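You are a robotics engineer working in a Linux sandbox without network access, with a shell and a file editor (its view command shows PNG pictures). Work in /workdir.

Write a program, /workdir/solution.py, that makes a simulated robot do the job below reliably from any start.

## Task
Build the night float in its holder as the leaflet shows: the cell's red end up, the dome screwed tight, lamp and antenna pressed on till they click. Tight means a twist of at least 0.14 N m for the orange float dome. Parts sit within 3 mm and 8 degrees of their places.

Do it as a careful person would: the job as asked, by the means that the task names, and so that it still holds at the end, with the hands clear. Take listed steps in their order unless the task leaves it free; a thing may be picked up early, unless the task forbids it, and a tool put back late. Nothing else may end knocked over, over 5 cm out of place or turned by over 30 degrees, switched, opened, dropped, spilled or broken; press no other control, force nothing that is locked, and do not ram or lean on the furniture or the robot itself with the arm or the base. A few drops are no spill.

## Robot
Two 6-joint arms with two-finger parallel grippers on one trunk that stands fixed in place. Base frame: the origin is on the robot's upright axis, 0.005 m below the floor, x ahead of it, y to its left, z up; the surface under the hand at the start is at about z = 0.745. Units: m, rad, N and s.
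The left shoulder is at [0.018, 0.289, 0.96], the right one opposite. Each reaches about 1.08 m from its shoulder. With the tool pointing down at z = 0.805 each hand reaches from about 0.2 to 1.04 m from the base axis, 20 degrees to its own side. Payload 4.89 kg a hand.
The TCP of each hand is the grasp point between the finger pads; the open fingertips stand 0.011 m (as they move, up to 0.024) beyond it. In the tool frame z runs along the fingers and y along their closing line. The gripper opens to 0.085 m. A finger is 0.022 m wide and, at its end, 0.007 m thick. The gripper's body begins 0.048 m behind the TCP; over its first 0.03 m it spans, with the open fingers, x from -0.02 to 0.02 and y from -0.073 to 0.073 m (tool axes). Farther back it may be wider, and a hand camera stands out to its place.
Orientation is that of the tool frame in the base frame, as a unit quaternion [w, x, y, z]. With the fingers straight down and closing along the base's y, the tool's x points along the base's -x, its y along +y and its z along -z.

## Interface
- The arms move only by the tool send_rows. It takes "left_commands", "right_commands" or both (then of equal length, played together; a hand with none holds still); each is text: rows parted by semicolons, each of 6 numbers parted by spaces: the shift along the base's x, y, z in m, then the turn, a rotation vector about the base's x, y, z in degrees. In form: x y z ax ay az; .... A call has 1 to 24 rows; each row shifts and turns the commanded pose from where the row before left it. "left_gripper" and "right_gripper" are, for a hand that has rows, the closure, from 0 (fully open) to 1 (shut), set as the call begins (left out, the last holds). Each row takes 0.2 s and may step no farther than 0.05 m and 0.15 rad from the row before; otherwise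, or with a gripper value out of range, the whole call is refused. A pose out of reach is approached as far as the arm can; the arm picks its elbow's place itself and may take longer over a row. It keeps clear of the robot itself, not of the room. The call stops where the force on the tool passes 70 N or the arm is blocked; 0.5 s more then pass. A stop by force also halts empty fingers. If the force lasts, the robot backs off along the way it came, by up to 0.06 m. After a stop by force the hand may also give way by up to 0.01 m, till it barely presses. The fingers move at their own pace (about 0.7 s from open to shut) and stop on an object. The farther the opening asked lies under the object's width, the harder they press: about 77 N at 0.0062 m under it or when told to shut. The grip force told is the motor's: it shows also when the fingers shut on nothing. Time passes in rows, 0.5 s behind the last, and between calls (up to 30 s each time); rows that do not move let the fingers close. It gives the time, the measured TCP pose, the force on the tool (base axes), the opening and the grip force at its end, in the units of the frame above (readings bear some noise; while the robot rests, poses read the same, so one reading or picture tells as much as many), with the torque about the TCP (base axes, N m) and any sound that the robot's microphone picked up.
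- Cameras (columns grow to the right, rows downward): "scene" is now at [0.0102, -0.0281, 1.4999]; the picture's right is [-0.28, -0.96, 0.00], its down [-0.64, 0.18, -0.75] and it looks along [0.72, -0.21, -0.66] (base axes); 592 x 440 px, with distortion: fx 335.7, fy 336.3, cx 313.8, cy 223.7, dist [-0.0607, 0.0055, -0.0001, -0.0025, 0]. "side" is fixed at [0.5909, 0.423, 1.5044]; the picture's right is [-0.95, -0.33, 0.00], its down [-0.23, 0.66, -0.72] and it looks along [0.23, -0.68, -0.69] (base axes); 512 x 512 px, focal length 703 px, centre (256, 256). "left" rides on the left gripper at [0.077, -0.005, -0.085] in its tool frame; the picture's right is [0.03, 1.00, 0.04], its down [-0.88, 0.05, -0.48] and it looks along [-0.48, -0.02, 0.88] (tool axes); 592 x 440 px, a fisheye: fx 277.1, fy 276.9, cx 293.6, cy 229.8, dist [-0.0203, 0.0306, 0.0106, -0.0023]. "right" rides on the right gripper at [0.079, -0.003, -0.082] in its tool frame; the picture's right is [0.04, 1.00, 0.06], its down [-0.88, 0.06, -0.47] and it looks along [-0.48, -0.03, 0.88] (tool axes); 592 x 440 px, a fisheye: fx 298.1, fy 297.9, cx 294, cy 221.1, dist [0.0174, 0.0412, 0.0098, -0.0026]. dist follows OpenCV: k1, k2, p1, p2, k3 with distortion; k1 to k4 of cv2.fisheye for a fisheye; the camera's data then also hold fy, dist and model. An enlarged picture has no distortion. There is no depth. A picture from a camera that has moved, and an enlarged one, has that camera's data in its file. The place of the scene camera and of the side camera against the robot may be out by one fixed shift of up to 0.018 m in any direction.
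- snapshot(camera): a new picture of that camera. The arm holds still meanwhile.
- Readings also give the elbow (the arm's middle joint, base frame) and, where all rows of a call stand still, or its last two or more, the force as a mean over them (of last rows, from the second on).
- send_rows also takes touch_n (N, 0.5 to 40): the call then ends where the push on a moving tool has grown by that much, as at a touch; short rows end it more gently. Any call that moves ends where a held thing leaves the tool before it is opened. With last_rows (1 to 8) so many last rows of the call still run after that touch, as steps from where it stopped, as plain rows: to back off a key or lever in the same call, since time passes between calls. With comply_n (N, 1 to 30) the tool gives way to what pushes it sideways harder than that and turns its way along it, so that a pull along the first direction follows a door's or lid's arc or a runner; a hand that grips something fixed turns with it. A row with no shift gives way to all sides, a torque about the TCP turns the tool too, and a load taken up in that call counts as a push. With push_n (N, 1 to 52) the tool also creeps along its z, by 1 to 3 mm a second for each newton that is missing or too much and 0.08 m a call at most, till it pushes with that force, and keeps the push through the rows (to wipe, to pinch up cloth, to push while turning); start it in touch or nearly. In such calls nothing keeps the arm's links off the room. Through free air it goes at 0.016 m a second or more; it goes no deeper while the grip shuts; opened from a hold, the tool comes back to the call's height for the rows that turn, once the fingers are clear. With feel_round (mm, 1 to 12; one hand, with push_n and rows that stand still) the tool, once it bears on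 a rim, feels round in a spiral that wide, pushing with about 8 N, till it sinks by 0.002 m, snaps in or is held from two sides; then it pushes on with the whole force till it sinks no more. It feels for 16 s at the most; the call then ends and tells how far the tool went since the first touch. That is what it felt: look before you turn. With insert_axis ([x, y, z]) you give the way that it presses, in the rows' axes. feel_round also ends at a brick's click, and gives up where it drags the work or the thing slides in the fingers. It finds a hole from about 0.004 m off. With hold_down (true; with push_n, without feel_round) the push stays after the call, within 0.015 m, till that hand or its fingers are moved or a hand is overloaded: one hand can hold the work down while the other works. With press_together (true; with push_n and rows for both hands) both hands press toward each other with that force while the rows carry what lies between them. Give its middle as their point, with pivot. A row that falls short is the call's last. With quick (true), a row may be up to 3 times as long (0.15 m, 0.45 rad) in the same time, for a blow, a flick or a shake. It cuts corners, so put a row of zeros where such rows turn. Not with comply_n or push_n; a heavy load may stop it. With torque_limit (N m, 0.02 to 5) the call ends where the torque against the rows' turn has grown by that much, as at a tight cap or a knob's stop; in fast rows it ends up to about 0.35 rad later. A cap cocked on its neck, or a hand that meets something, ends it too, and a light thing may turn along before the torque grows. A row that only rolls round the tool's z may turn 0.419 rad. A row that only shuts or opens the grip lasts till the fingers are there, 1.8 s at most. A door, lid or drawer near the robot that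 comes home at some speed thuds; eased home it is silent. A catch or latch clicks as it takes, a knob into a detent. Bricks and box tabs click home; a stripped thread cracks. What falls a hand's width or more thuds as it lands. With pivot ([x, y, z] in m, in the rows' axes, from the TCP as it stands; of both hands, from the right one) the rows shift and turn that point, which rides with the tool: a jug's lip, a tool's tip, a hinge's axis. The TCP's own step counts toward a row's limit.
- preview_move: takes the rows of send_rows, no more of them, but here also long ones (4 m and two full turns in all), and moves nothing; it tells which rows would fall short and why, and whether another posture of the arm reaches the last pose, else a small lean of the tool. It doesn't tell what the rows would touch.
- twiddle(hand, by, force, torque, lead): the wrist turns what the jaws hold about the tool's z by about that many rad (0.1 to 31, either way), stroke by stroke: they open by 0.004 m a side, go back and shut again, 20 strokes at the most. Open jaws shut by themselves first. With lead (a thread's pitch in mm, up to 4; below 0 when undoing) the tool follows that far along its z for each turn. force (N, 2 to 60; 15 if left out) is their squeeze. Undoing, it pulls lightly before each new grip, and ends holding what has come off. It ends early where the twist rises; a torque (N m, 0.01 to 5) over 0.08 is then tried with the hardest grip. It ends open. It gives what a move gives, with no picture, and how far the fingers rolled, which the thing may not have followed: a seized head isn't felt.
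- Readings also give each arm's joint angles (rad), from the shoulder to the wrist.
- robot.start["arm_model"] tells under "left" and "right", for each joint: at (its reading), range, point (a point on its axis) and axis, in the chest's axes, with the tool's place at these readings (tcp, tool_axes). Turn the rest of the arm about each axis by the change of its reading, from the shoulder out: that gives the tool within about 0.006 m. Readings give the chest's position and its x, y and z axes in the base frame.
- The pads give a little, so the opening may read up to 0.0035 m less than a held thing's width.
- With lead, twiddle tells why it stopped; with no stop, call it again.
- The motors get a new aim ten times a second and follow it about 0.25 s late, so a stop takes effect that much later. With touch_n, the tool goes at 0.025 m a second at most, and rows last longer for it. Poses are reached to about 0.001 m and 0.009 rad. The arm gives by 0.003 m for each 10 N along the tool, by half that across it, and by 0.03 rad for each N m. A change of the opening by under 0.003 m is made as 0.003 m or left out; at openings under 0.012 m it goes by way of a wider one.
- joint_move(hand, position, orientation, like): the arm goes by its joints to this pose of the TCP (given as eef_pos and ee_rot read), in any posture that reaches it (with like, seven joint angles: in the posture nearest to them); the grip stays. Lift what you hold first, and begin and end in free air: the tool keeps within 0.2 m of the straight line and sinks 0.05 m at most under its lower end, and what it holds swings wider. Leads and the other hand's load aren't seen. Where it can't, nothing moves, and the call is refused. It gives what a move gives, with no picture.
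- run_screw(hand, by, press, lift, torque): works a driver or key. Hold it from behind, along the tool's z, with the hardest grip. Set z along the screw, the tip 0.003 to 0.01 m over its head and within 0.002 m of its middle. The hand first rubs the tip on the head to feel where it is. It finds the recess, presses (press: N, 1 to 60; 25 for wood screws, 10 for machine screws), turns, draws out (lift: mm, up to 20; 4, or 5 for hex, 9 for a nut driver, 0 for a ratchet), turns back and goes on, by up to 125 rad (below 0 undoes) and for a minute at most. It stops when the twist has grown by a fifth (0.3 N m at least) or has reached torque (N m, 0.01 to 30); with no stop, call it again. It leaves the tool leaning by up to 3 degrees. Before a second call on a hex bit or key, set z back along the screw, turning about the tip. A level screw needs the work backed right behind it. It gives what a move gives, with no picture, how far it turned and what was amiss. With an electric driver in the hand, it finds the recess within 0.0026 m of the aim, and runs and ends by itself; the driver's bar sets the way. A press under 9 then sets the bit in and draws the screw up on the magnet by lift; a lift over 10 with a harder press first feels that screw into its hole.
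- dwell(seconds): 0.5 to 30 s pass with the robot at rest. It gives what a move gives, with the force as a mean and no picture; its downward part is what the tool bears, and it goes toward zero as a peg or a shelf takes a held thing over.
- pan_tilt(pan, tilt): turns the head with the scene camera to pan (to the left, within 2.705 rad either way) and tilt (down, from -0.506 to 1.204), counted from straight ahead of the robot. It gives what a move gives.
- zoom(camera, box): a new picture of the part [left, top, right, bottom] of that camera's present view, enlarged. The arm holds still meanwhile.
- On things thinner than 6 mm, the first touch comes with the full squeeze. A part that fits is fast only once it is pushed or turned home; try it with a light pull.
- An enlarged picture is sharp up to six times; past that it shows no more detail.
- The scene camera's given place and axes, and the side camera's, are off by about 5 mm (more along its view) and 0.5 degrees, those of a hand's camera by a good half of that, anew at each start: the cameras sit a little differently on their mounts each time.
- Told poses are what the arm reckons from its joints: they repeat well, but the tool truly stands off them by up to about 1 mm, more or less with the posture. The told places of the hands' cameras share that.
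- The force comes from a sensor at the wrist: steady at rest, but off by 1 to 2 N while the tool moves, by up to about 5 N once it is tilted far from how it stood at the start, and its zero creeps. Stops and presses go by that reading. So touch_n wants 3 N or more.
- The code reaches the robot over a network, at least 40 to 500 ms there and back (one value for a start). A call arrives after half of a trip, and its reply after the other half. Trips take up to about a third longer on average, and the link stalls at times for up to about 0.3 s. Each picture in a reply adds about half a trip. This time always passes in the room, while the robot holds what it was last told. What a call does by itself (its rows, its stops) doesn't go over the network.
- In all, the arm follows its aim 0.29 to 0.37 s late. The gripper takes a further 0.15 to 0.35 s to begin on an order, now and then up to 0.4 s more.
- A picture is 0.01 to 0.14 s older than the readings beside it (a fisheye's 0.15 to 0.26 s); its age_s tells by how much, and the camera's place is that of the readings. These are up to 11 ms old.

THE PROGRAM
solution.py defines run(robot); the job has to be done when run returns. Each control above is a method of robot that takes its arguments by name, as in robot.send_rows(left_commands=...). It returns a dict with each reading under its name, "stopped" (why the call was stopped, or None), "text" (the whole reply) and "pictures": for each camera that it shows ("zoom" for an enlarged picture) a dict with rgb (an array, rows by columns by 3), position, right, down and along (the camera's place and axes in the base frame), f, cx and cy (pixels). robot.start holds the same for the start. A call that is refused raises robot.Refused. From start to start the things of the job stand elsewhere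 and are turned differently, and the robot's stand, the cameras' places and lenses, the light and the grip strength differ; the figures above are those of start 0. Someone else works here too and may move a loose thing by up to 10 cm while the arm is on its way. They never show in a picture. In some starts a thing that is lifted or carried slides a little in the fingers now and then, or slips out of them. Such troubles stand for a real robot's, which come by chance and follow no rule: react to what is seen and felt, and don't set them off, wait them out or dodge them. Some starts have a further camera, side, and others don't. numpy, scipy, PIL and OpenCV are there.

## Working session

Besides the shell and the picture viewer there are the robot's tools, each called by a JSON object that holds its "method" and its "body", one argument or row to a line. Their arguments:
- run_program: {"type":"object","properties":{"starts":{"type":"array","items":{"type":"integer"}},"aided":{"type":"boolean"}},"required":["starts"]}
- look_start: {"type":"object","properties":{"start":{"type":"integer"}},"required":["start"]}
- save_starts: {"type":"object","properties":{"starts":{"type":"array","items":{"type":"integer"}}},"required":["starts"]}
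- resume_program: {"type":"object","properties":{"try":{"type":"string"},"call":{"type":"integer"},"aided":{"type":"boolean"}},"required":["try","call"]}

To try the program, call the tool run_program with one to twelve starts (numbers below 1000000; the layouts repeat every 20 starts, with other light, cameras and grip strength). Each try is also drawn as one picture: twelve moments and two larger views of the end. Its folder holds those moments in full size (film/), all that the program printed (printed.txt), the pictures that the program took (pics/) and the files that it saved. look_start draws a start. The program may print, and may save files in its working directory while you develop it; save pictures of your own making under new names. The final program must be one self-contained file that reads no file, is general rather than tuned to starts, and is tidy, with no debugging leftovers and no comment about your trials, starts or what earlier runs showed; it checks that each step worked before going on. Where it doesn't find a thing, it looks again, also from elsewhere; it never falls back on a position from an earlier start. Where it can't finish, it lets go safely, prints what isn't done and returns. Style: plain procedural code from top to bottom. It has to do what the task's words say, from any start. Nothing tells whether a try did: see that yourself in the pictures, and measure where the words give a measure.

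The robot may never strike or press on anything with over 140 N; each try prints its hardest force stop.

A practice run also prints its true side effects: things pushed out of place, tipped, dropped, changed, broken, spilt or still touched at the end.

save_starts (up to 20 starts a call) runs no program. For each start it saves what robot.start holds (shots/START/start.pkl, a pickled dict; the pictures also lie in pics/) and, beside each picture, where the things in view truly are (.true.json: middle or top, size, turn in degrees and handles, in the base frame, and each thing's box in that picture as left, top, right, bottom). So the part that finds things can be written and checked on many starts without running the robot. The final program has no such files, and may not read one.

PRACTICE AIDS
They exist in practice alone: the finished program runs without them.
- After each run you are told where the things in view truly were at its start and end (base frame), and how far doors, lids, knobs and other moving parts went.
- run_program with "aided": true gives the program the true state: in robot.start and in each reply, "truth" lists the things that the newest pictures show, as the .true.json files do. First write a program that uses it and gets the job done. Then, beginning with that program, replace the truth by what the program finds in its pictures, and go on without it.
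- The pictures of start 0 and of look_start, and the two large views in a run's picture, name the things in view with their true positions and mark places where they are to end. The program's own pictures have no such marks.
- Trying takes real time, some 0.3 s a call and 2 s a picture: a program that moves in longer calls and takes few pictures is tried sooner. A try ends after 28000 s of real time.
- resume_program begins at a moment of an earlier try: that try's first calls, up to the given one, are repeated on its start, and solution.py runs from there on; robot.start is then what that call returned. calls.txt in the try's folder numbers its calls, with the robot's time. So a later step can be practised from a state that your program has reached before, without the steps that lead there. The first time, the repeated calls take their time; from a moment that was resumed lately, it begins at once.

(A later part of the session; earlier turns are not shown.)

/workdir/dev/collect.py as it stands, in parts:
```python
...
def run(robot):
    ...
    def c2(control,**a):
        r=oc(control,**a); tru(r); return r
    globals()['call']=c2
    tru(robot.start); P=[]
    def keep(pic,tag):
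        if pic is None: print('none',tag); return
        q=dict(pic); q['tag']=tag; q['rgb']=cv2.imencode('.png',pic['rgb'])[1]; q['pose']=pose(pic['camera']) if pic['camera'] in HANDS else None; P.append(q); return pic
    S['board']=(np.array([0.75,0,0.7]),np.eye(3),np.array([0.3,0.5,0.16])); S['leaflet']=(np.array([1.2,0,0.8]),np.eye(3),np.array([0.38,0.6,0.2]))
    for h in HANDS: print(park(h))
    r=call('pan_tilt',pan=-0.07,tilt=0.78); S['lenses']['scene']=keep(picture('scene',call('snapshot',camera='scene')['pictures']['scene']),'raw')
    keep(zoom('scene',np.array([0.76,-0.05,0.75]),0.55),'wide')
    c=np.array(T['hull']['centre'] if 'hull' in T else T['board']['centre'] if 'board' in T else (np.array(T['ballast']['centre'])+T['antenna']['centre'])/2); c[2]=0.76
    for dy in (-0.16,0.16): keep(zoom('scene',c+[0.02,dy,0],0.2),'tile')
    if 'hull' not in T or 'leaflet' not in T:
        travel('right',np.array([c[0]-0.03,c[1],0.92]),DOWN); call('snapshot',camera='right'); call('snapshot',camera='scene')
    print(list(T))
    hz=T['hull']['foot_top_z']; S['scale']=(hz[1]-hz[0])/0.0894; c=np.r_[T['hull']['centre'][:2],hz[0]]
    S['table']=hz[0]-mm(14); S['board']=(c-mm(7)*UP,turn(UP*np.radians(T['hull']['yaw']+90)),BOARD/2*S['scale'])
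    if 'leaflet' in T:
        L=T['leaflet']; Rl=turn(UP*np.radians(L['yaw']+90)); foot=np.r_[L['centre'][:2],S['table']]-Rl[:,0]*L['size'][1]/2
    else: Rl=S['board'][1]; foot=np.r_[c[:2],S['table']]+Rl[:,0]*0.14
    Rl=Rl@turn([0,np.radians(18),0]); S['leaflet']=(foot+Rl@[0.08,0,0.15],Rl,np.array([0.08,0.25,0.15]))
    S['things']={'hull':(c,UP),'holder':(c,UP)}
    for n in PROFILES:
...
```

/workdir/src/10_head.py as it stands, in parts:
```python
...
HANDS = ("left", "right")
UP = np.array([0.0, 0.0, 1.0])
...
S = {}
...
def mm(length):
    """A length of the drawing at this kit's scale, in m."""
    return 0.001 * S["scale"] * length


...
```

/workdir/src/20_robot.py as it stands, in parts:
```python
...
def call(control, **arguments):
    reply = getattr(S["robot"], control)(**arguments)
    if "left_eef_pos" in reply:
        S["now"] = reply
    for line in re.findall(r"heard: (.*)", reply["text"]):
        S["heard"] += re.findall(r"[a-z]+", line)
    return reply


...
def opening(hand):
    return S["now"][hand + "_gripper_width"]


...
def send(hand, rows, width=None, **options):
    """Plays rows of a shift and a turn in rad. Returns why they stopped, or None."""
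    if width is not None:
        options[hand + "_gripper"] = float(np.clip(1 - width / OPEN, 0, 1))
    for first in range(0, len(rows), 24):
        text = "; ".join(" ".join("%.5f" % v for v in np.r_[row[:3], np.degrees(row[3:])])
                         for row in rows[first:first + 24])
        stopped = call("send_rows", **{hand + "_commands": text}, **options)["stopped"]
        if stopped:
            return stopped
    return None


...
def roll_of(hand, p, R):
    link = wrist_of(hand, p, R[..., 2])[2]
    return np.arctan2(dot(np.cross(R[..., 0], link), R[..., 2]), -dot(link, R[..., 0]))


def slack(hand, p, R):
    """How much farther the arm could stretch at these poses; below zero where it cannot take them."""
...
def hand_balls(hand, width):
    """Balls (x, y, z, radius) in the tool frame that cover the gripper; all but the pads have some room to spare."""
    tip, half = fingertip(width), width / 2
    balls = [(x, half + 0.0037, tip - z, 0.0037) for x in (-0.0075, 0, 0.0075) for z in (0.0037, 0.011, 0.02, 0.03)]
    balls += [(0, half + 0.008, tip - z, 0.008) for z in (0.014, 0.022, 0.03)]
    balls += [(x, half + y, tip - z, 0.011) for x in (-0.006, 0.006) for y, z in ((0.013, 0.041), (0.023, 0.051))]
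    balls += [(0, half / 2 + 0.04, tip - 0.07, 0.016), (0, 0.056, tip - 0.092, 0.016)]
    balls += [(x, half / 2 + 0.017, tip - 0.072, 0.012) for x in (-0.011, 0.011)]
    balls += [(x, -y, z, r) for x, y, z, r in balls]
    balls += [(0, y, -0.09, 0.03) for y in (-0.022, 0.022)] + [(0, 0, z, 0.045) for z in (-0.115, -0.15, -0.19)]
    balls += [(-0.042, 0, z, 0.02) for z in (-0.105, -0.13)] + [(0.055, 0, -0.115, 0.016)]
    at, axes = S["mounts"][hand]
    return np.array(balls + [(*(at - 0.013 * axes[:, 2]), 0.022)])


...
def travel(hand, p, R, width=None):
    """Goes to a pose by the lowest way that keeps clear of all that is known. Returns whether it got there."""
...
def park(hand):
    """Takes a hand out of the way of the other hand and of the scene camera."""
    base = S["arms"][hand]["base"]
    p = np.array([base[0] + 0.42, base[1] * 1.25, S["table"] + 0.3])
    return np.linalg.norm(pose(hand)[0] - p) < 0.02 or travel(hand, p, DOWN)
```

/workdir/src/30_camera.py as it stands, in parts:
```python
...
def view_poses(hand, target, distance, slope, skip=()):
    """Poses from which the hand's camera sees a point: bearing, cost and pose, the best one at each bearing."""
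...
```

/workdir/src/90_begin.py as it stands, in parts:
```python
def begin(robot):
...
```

```bash
cd /workdir; python3 - <<'E'
s=open('src/20_robot.py').read()
s=s.replace("(0, 0.056, tip - 0.092, 0.016)]","(0, 0.055 + half / 6, -0.066 - half / 2, 0.016)]").replace("for z in (-0.105, -0.13)]","for z in (-0.094, -0.118)]")
open('src/20_robot.py','w').write(s)
E
cat > dev/lib.py <<'E'
import pickle,glob,time,sys,os
import numpy as np
np.set_printoptions(precision=4,suppress=True,linewidth=170)
for f in sorted(glob.glob('/workdir/src/*.py')): exec(compile(open(f).read(),f,'exec'))
class Fake:
    def __init__(s,start): s.start=start; s.r={k:v for k,v in start.items()}; s.n=0
    def send_rows(s,**a):
        s.r=dict(s.r)
        for h in HANDS:
            if h+'_gripper' in a: s.r[h+'_gripper_width']=0.085*(1-a[h+'_gripper'])
            if h+'_commands' in a:
                w,x,y,z=s.r[h+'_ee_rot']; R=Rotation.from_quat([x,y,z,w]); p=np.array(s.r[h+'_eef_pos'])
                for row in a[h+'_commands'].split(';'):
                    v=np.array(row.split(),float); assert np.linalg.norm(v[:3])<=0.05 and np.linalg.norm(v[3:])<=8.59,v
                    p=p+v[:3]; R=Rotation.from_rotvec(np.radians(v[3:]))*R; s.n+=1
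                q=R.as_quat(); s.r[h+'_eef_pos']=list(p); s.r[h+'_ee_rot']=[q[3],*q[:3]]
        return s.r
def load(f):
    D=pickle.load(open(f,'rb'))
    begin(Fake(pickle.load(open('/workdir/shots/0/start.pkl','rb'))))
    S.update(D['S'])
    for p in D['P']: p['rgb']=cv2.imdecode(p['rgb'],1)
    return D
def tile(ims,cols,w,out='/workdir/view/t.png',labels=None):
    o=[]
    for i,im in enumerate(ims):
        im=np.ascontiguousarray(im[:,:,::-1]); im=cv2.resize(im,(w,int(w*im.shape[0]/im.shape[1])),interpolation=cv2.INTER_AREA)
        if labels: cv2.putText(im,str(labels[i]),(3,14),0,0.45,(0,255,255),1)
        o.append(im)
    h=max(i.shape[0] for i in o); o=[np.vstack([i,np.zeros((h-i.shape[0],w,3),np.uint8)]) for i in o]
    while len(o)%cols: o.append(np.zeros_like(o[0]))
    cv2.imwrite(out,np.vstack([np.hstack(o[i:i+cols]) for i in range(0,len(o),cols)]))
E
python3 - <<'E'
exec(open('/workdir/dev/lib.py').read())
D=load('/workdir/runs/012_start0/data.pkl')
print([(p['camera'],p['tag']) for p in D['P']])
for p in D['P']:
    if p['pose'] and p['tag'][:4]=='hull': print(p['camera'],p['tag'],p['pose'][0],p['pose'][1][:,2],roll_of(p['camera'],*p['pose']),slack(p['camera'],*p['pose']))
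for h in HANDS: park(h)
top=S['things']['hull'][0]+mm(83)*UP
for v in view_poses('left',top,0.15,56,('hull',)):
    print(np.degrees(v[0]).round(),v[1].round(2),slack('left',*v[2:]),travel('left',*v[2:]))
E
cat runs/012_start0/calls.txt | head -30 | tr '\n' ';'
```

```text
[('scene', 'raw'), ('scene', 'wide'), ('scene', 'tile'), ('scene', 'tile'), ('left', 'hullfar'), ('left', 'hull'), ('left', 'over'), ('left', 'ballast'), ('left', 'ballast'), ('left', 'ballast'), ('left', 'cell'), ('left', 'cell'), ('left', 'cell'), ('right', 'hullfar'), ('right', 'hull'), ('right', 'hull'), ('right', 'hull'), ('right', 'hull'), ('right', 'hull'), ('right', 'hull'), ('right', 'over'), ('right', 'lamp'), ('right', 'lamp'), ('right', 'lamp'), ('right', 'dome'), ('right', 'dome'), ('right', 'dome'), ('right', 'antenna'), ('right', 'antenna'), ('right', 'antenna')]
left hullfar [ 0.713  -0.0318  1.1074] [-0.003  -0.0052 -1.    ] 0.6061751217104155 0.024929946875312803
left hull [ 0.7375 -0.0015  0.9798] [ 0.0028  0.0004 -1.    ] 0.9243580372085645 0.07654650290055631
right hullfar [ 0.7274 -0.1389  0.9717] [-0.     0.002 -1.   ] 0.20974398671637903 0.1491800107071416
right hull [ 0.7646 -0.1395  0.8879] [ 0.002 -0.    -1.   ] 0.2072564651911276 0.14330287839259626
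right hull [ 0.7715 -0.1334  0.888 ] [-0.0028 -0.0028 -1.    ] 1.7730646011623863 0.1333033711477134
right hull [ 0.7696 -0.1469  0.8879] [-0.     -0.0057 -1.    ] -1.3760578953071976 0.14037371673671928
right hull [ 0.6909 -0.1393  0.9191] [ 0.002 -0.006 -1.   ] 0.22345410207120708 0.19966353725573005
right hull [ 0.7725 -0.169   0.9166] [ 0.0014 -0.0042 -1.    ] 1.7338953376539716 0.13781589408831685
right hull [ 0.7677 -0.1325  0.9739] [-0.0014 -0.0042 -1.    ] -1.361534075905207 0.11000361223036403
0.0 0.13 0.025266733472226743 True
15.0 0.13 0.025472709054476406 True
30.0 0.37 0.011153392663942885 True
45.0 0.13 0.027381715876399815 True
60.0 0.13 0.02894590401799968 True
75.0 0.13 0.030784810320013678 True
90.0 0.13 0.032779854448799606 True
105.0 0.13 0.03480425672035703 True
120.0 0.13 0.036729244297187824 True
135.0 0.0 0.0049633618021796 True
150.0 0.0 0.006290105164177717 True
165.0 0.0 0.007077163424273114 True
180.0 0.0 0.007269465176761192 True
195.0 0.0 0.006853533478495155 True
210.0 0.0 0.005858507206993657 True
225.0 0.0 0.004353935748686033 True
240.0 0.13 0.03762480791174394 True
255.0 0.13 0.03571670260942961 True
270.0 0.13 0.033628965327270444 True
285.0 0.13 0.0315132117264314 True
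300.0 0.13 0.029522686674120613 True
1 3.1 s send_rows;2 4.8 s send_rows;3 6.1 s pan_tilt;4 6.2 s snapshot;5 6.5 s zoom;6 6.7 s zoom;7 6.9 s zoom;8 10.3 s send_rows;9 10.5 s snapshot;10 10.7 s snapshot;11 14.9 s send_rows;12 15.1 s zoom;13 18.1 s send_rows;14 18.2 s zoom;15 21.6 s send_rows;16 22.5 s send_rows;17 23.8 s send_rows;18 24.7 s send_rows;19 27.6 s send_rows;20 27.8 s zoom;21 29.8 s send_rows;22 29.9 s zoom;23 33.8 s send_rows;24 34.0 s zoom;25 40.1 s send_rows;26 45.0 s send_rows;27 45.2 s zoom;28 51.1 s send_rows;29 55.2 s send_rows;30 55.4 s zoom;
```

```bash
cd /workdir; sed -i "s/call('snapshot',camera='right'); call('snapshot',camera='scene')/call('snapshot',camera='right'); call('snapshot',camera='scene'); park('right')/; s/    print(list(T))//; s/print(park(h))/park(h)/" dev/collect.py; cat src/10* src/20* src/30* src/90* dev/collect.py > solution.py
```

```text
(no output)
```

{"method": "run_program", "body": {
  "starts": [1,2,3,4,5,7,8,14,15,17,18,41],
  "aided": true
}}

```text
start 1: the program ran to its end; ended at 164 s after 82 calls; force stops 0; side effects: none; picture: runs/013_start1/film.png
truly, at the start (base frame, m): brass ballast middle [0.811, -0.103, 0.756], turned -54.0 degrees; blue cell middle [0.868, -0.073, 0.744], turned 35.0 degrees; green lamp insert middle [0.77, -0.353, 0.759], turned 27.0 degrees; orange float dome middle [0.721, -0.405, 0.76], turned 159.0 degrees; lime antenna middle [0.666, -0.34, 0.776], turned 30.0 degrees
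truly, at the end (base frame, m): brass ballast middle [0.811, -0.103, 0.756], turned -54.0 degrees; blue cell middle [0.868, -0.073, 0.744], turned 35.0 degrees; green lamp insert middle [0.77, -0.353, 0.759], turned 27.0 degrees; orange float dome middle [0.721, -0.405, 0.76], turned 159.0 degrees; lime antenna middle [0.666, -0.34, 0.776], turned 30.0 degrees; line spool middle [0.504, -0.844, 0.746], turned -57.0 degrees
164.0

start 2: the program ran to its end; ended at 167 s after 84 calls; force stops 0; side effects: none; picture: runs/013_start2/film.png
truly, at the start (base frame, m): brass ballast middle [0.806, 0.179, 0.753], turned 150.0 degrees; blue cell middle [0.78, 0.207, 0.759], turned -95.0 degrees; green lamp insert middle [0.752, -0.192, 0.756], turned -136.0 degrees; orange float dome middle [0.866, -0.107, 0.772], turned 22.0 degrees; lime antenna middle [0.717, -0.197, 0.775], turned 91.0 degrees; black float hull middle [0.749, 0.014, 0.792], turned -85.0 degrees
truly, at the end (base frame, m): brass ballast middle [0.806, 0.179, 0.753], turned 150.0 degrees; blue cell middle [0.78, 0.207, 0.759], turned -95.0 degrees; green lamp insert middle [0.752, -0.192, 0.756], turned -136.0 degrees; orange float dome middle [0.866, -0.107, 0.772], turned 22.0 degrees; lime antenna middle [0.717, -0.197, 0.775], turned 91.0 degrees; line spool middle [0.559, -0.733, 0.741], turned -74.0 degrees; orange carton middle [0.701, -0.715, 0.742], turned 9.0 degrees; card box left front ear middle [0.545, -0.806, 0.733], turned to 0.0 degrees (shut 90.0, open 0.0); card box left side middle [0.624, -0.799, 0.733], turned to 0.0 degrees (shut 90.0, open 0.0)
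truly, parts that move: card box left front ear turns from 90 (shut) to 0 (open) degrees: 0 at the start, 0 to 0 on the way, 0 at the end; card box left side turns from 90 (shut) to 0 (open) degrees: 0 at the start, 0 to 0 on the way, 0 at the end
167.2

start 3: the program ran to its end; ended at 152 s after 81 calls; force stops 0; side effects: none; picture: runs/013_start3/film.png
truly, at the start (base frame, m): brass ballast middle [0.757, 0.006, 0.763], turned -144.0 degrees; blue cell middle [0.788, 0.048, 0.769], turned -64.0 degrees; green lamp insert middle [0.737, -0.186, 0.766], turned 166.0 degrees; orange float dome middle [0.683, -0.28, 0.781], turned 42.0 degrees; lime antenna middle [0.751, -0.23, 0.784], turned 77.0 degrees; black float hull middle [0.72, -0.067, 0.801], turned -73.0 degrees
truly, at the end (base frame, m): brass ballast middle [0.757, 0.006, 0.763], turned -144.0 degrees; blue cell middle [0.788, 0.048, 0.769], turned -64.0 degrees; green lamp insert middle [0.737, -0.186, 0.766], turned 166.0 degrees; orange float dome middle [0.683, -0.28, 0.781], turned 42.0 degrees; lime antenna middle [0.751, -0.23, 0.784], turned 77.0 degrees; line spool middle [0.459, -0.724, 0.752], turned -88.0 degrees; orange carton middle [0.655, -0.763, 0.753], turned -32.0 degrees; card box left front ear middle [0.43, -0.852, 0.745], turned to 0.0 degrees (shut 90.0, open 0.0); card box left side middle [0.509, -0.855, 0.745], turned to 0.0 degrees (shut 90.0, open 0.0)
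truly, parts that move: card box left front ear turns from 90 (shut) to 0 (open) degrees: 0 at the start, 0 to 0 on the way, 0 at the end; card box left side turns from 90 (shut) to 0 (open) degrees: 0 at the start, 0 to 0 on the way, 0 at the end
151.9

start 4: the program ran to its end; ended at 164 s after 80 calls; force stops 0; side effects: none; picture: runs/013_start4/film.png
truly, at the start (base frame, m): brass ballast middle [0.682, 0.226, 0.767], turned 111.0 degrees; blue cell middle [0.645, 0.084, 0.773], turned 5.0 degrees; green lamp insert middle [0.605, -0.139, 0.77], turned 91.0 degrees; orange float dome middle [0.675, -0.148, 0.784], turned 179.0 degrees; lime antenna middle [0.559, -0.107, 0.787], turned 174.0 degrees; black float hull middle [0.635, 0.034, 0.803], turned -106.0 degrees; night float leaflet middle [0.886, -0.079, 0.878], turned -101.0 degrees; night float kit board middle [0.635, 0.034, 0.765], turned -106.0 degrees
truly, at the end (base frame, m): brass ballast middle [0.682, 0.226, 0.767], turned 111.0 degrees; blue cell middle [0.645, 0.084, 0.773], turned 5.0 degrees; green lamp insert middle [0.605, -0.139, 0.77], turned 91.0 degrees; orange float dome middle [0.675, -0.148, 0.784], turned 179.0 degrees; lime antenna middle [0.559, -0.107, 0.787], turned 174.0 degrees; line spool middle [0.372, -0.62, 0.757], turned -29.0 degrees; orange carton middle [0.442, -0.72, 0.758], turned -1.0 degrees; card box left back ear middle [0.451, -0.766, 0.749], turned to 0.0 degrees (shut 90.0, open 0.0); card box left side middle [0.373, -0.76, 0.749], turned to 0.0 degrees (shut 90.0, open 0.0); card box left lid wing middle [0.526, -0.782, 0.749], turned to 0.0 degrees (shut 90.0, open 0.0); card box left front ear middle [0.294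, -0.754, 0.749], turned to 0.0 degrees (shut 90.0, open 0.0)
truly, parts that move: card box left back ear turns from 90 (shut) to 0 (open) degrees: 0 at the start, 0 to 0 on the way, 0 at the end; card box left side turns from 90 (shut) to 0 (open) degrees: 0 at the start, 0 to 0 on the way, 0 at the end; card box left lid wing turns from 90 (shut) to 0 (open) degrees: 0 at the start, 0 to 0 on the way, 0 at the end; card box left front ear turns from 90 (shut) to 0 (open) degrees: 0 at the start, 0 to 0 on the way, 0 at the end
163.6

start 5: the program ran to its end; ended at 168 s after 82 calls; force stops 0; side effects: none; picture: runs/013_start5/film.png
truly, at the start (base frame, m): brass ballast middle [0.641, 0.101, 0.759], turned -164.0 degrees; blue cell middle [0.597, 0.018, 0.766], turned 31.0 degrees; green lamp insert middle [0.691, -0.064, 0.763], turned 127.0 degrees; orange float dome middle [0.725, -0.126, 0.777], turned 135.0 degrees; lime antenna middle [0.638, -0.188, 0.78], turned -112.0 degrees; black float hull middle [0.67, -0.004, 0.797], turned -86.0 degrees; night float kit board middle [0.67, -0.004, 0.758], turned -86.0 degrees
truly, at the end (base frame, m): brass ballast middle [0.641, 0.101, 0.759], turned -164.0 degrees; blue cell middle [0.597, 0.018, 0.766], turned 31.0 degrees; green lamp insert middle [0.691, -0.064, 0.763], turned 127.0 degrees; orange float dome middle [0.655, -0.141, 0.777], turned 135.0 degrees; lime antenna middle [0.638, -0.188, 0.78], turned -112.0 degrees; line spool middle [0.463, -0.732, 0.748], turned -84.0 degrees; orange carton middle [0.647, -0.669, 0.749], turned -28.0 degrees; card box left side middle [0.529, -0.813, 0.741], turned to 0.0 degrees (shut 90.0, open 0.0); card box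 left front ear middle [0.45, -0.819, 0.741], turned to 0.0 degrees (shut 90.0, open 0.0); card box left back ear middle [0.606, -0.809, 0.741], turned to 0.0 degrees (shut 90.0, open 0.0)
truly, parts that move: card box left side turns from 90 (shut) to 0 (open) degrees: 0 at the start, 0 to 0 on the way, 0 at the end; card box left front ear turns from 90 (shut) to 0 (open) degrees: 0 at the start, 0 to 0 on the way, 0 at the end; card box left back ear turns from 90 (shut) to 0 (open) degrees: 0 at the start, 0 to 0 on the way, 0 at the end
167.8

start 7: the program ran to its end; ended at 171 s after 84 calls; force stops 0; side effects: none; picture: runs/013_start7/film.png
truly, at the start (base frame, m): brass ballast middle [0.793, 0.12, 0.752], turned 11.0 degrees; blue cell middle [0.752, 0.043, 0.759], turned -122.0 degrees; green lamp insert middle [0.799, -0.308, 0.755], turned -176.0 degrees; orange float dome middle [0.721, -0.188, 0.771], turned 12.0 degrees; lime antenna middle [0.719, -0.294, 0.774], turned -84.0 degrees; black float hull middle [0.75, -0.092, 0.791], turned -91.0 degrees; night float kit board middle [0.75, -0.092, 0.75], turned -91.0 degrees
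truly, at the end (base frame, m): brass ballast middle [0.793, 0.12, 0.752], turned 11.0 degrees; blue cell middle [0.752, 0.043, 0.759], turned -122.0 degrees; green lamp insert middle [0.799, -0.308, 0.755], turned -176.0 degrees; orange float dome middle [0.721, -0.188, 0.771], turned 12.0 degrees; lime antenna middle [0.719, -0.294, 0.774], turned -84.0 degrees; line spool middle [0.488, -0.774, 0.74], turned -83.0 degrees; orange carton middle [0.625, -0.739, 0.741], turned 18.0 degrees
170.4

start 8: the program ran to its end; ended at 161 s after 83 calls; force stops 0; side effects: none; picture: runs/013_start8/film.png
truly, at the start (base frame, m): brass ballast middle [0.827, -0.068, 0.751], turned 135.0 degrees; blue cell middle [0.775, -0.037, 0.757], turned 108.0 degrees; green lamp insert middle [0.803, -0.219, 0.754], turned 82.0 degrees; orange float dome middle [0.794, -0.328, 0.76], turned -176.0 degrees; lime antenna middle [0.713, -0.241, 0.771], turned -37.0 degrees; black float hull middle [0.732, -0.084, 0.787], turned -91.0 degrees; night float kit board middle [0.732, -0.084, 0.749], turned -91.0 degrees
truly, at the end (base frame, m): brass ballast middle [0.827, -0.068, 0.751], turned 135.0 degrees; blue cell middle [0.775, -0.037, 0.757], turned 108.0 degrees; green lamp insert middle [0.803, -0.219, 0.754], turned 82.0 degrees; orange float dome middle [0.794, -0.328, 0.76], turned -176.0 degrees; lime antenna middle [0.713, -0.241, 0.771], turned -37.0 degrees; line spool middle [0.496, -0.773, 0.741], turned -29.0 degrees
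160.7

start 14: the program ran to its end; ended at 143 s after 81 calls; force stops 0; side effects: none; picture: runs/013_start14/film.png
truly, at the start (base frame, m): brass ballast middle [0.839, 0.083, 0.752], turned 61.0 degrees; blue cell middle [0.709, -0.121, 0.759], turned -102.0 degrees; green lamp insert middle [0.866, -0.123, 0.755], turned -154.0 degrees; orange float dome middle [0.861, -0.181, 0.771], turned 6.0 degrees; lime antenna middle [0.736, -0.239, 0.774], turned 18.0 degrees; black float hull middle [0.759, -0.066, 0.791], turned -86.0 degrees; night float kit board middle [0.759, -0.066, 0.75], turned -86.0 degrees
truly, at the end (base frame, m): brass ballast middle [0.839, 0.083, 0.752], turned 61.0 degrees; blue cell middle [0.709, -0.121, 0.759], turned -102.0 degrees; green lamp insert middle [0.866, -0.123, 0.755], turned -154.0 degrees; orange float dome middle [0.861, -0.181, 0.771], turned 6.0 degrees; lime antenna middle [0.736, -0.239, 0.774], turned 18.0 degrees; line spool middle [0.535, -0.757, 0.741], turned -32.0 degrees
142.5

start 15: the program ran to its end; ended at 170 s after 82 calls; force stops 0; side effects: none; picture: runs/013_start15/film.png
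truly, at the start (base frame, m): brass ballast middle [0.741, -0.103, 0.755], turned 132.0 degrees; blue cell middle [0.883, -0.066, 0.762], turned 105.0 degrees; green lamp insert middle [0.739, -0.229, 0.759], turned -78.0 degrees; orange float dome middle [0.807, -0.384, 0.773], turned -89.0 degrees; lime antenna middle [0.719, -0.315, 0.776], turned 156.0 degrees
truly, at the end (base frame, m): brass ballast middle [0.741, -0.103, 0.755], turned 132.0 degrees; blue cell middle [0.883, -0.066, 0.762], turned 105.0 degrees; green lamp insert middle [0.739, -0.229, 0.759], turned -78.0 degrees; orange float dome middle [0.807, -0.384, 0.773], turned -89.0 degrees; lime antenna middle [0.719, -0.315, 0.776], turned 156.0 degrees; line spool middle [0.529, -0.834, 0.745], turned 83.0 degrees
169.6

start 17: the program ran to its end; ended at 149 s after 83 calls; force stops 0; side effects: none; picture: runs/013_start17/film.png
truly, at the start (base frame, m): brass ballast middle [0.921, 0.147, 0.737], turned -6.0 degrees; blue cell middle [0.856, 0.051, 0.757], turned 128.0 degrees; green lamp insert middle [0.793, -0.031, 0.754], turned 9.0 degrees; orange float dome middle [0.79, -0.134, 0.768], turned 114.0 degrees; lime antenna middle [0.728, -0.105, 0.771], turned -178.0 degrees
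truly, at the end (base frame, m): brass ballast middle [0.921, 0.147, 0.737], turned -6.0 degrees; blue cell middle [0.845, -0.042, 0.757], turned 129.0 degrees; green lamp insert middle [0.793, -0.031, 0.754], turned 9.0 degrees; orange float dome middle [0.79, -0.134, 0.768], turned 114.0 degrees; lime antenna middle [0.728, -0.105, 0.771], turned -178.0 degrees; line spool middle [0.512, -0.603, 0.741], turned -101.0 degrees; card box left front ear middle [0.517, -0.728, 0.733], turned to 0.0 degrees (shut 90.0, open 0.0); card box left side middle [0.596, -0.726, 0.733], turned to 0.0 degrees (shut 90.0, open 0.0); orange carton middle [0.722, -0.673, 0.745], turned -30.0 degrees; card box left back ear middle [0.673, -0.725, 0.733], turned to 0.0 degrees (shut 90.0, open 0.0); card box inner wall middle [0.475, -0.839, 0.733], turned to 0.0 degrees (shut 90.0, open 0.0); card box wall top middle [0.497, -0.838, 0.733], turned to -0.0 degrees (shut 90.0, open 0.0); card box front wall middle [0.519, -0.838, 0.733], turned to -0.0 degrees (shut 90.0, open 0.0); card box middle [0.598, -0.837, 0.733], turned -89.0 degrees
truly, parts that move: card box left front ear turns from 90 (shut) to 0 (open) degrees: 0 at the start, 0 to 0 on the way, 0 at the end; card box left side turns from 90 (shut) to 0 (open) degrees: 0 at the start, 0 to 0 on the way, 0 at the end; card box left back ear turns from 90 (shut) to 0 (open) degrees: 0 at the start, 0 to 0 on the way, 0 at the end; card box inner wall turns from 90 (shut) to 0 (open) degrees: 0 at the start, 0 to 0 on the way, 0 at the end; card box wall top turns from 90 (shut) to 0 (open) degrees: -0 at the start, -0 to -0 on the way, -0 at the end; card box front wall turns from 90 (shut) to 0 (open) degrees: -0 at the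 start, -0 to -0 on the way, -0 at the end
149.3

start 18: the program ran to its end; ended at 158 s after 83 calls; force stops 0; side effects: none; picture: runs/013_start18/film.png
truly, at the start (base frame, m): brass ballast middle [0.669, -0.03, 0.768], turned 70.0 degrees; blue cell middle [0.674, 0.061, 0.775], turned 123.0 degrees; green lamp insert middle [0.691, -0.284, 0.772], turned -143.0 degrees; orange float dome middle [0.719, -0.144, 0.787], turned -117.0 degrees; lime antenna middle [0.589, -0.234, 0.79], turned 178.0 degrees; black float hull middle [0.644, -0.072, 0.808], turned -92.0 degrees; night float kit board middle [0.644, -0.072, 0.766], turned -92.0 degrees
truly, at the end (base frame, m): brass ballast middle [0.669, -0.03, 0.768], turned 70.0 degrees; blue cell middle [0.674, 0.061, 0.775], turned 123.0 degrees; green lamp insert middle [0.691, -0.284, 0.772], turned -143.0 degrees; orange float dome middle [0.719, -0.144, 0.787], turned -117.0 degrees; lime antenna middle [0.589, -0.234, 0.79], turned 178.0 degrees; line spool middle [0.368, -0.717, 0.756], turned 85.0 degrees; orange carton middle [0.508, -0.811, 0.757], turned 11.0 degrees
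158.3

start 41: the program ran to its end; ended at 171 s after 82 calls; force stops 0; side effects: none; picture: runs/013_start41/film.png
truly, at the start (base frame, m): brass ballast middle [0.811, -0.103, 0.756], turned -54.0 degrees; blue cell middle [0.845, -0.055, 0.75], turned 56.0 degrees; green lamp insert middle [0.77, -0.353, 0.759], turned 27.0 degrees; orange float dome middle [0.721, -0.405, 0.76], turned 159.0 degrees; lime antenna middle [0.666, -0.34, 0.776], turned 30.0 degrees; black float hull middle [0.722, -0.154, 0.792], turned -91.0 degrees
truly, at the end (base frame, m): brass ballast middle [0.811, -0.103, 0.756], turned -54.0 degrees; blue cell middle [0.845, -0.055, 0.75], turned 56.0 degrees; green lamp insert middle [0.77, -0.353, 0.759], turned 27.0 degrees; orange float dome middle [0.721, -0.405, 0.76], turned 159.0 degrees; lime antenna middle [0.666, -0.34, 0.776], turned 30.0 degrees; line spool middle [0.504, -0.844, 0.746], turned -57.0 degrees
170.5
```

```bash
cd /workdir; rm view/t.png; python3 - <<'E'
exec(open('/workdir/dev/lib.py').read())
ims=[];lab=[]
for f in sorted(glob.glob('runs/013_*/data.pkl')):
    D=load(f)
    for tag,k in (('hullfar',0),('hull',1),('hull',8),('ballast',0),('ballast',1),('cell',0),('cell',2),('lamp',0),('lamp',1),('dome',1),('antenna',1)):
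        ims.append([p for p in D['P'] if p['tag']==tag][k]['rgb']); lab.append(f.split('start')[1].split('/')[0])
tile(ims,11,170,labels=lab)
E
```

```text
(no output)
```

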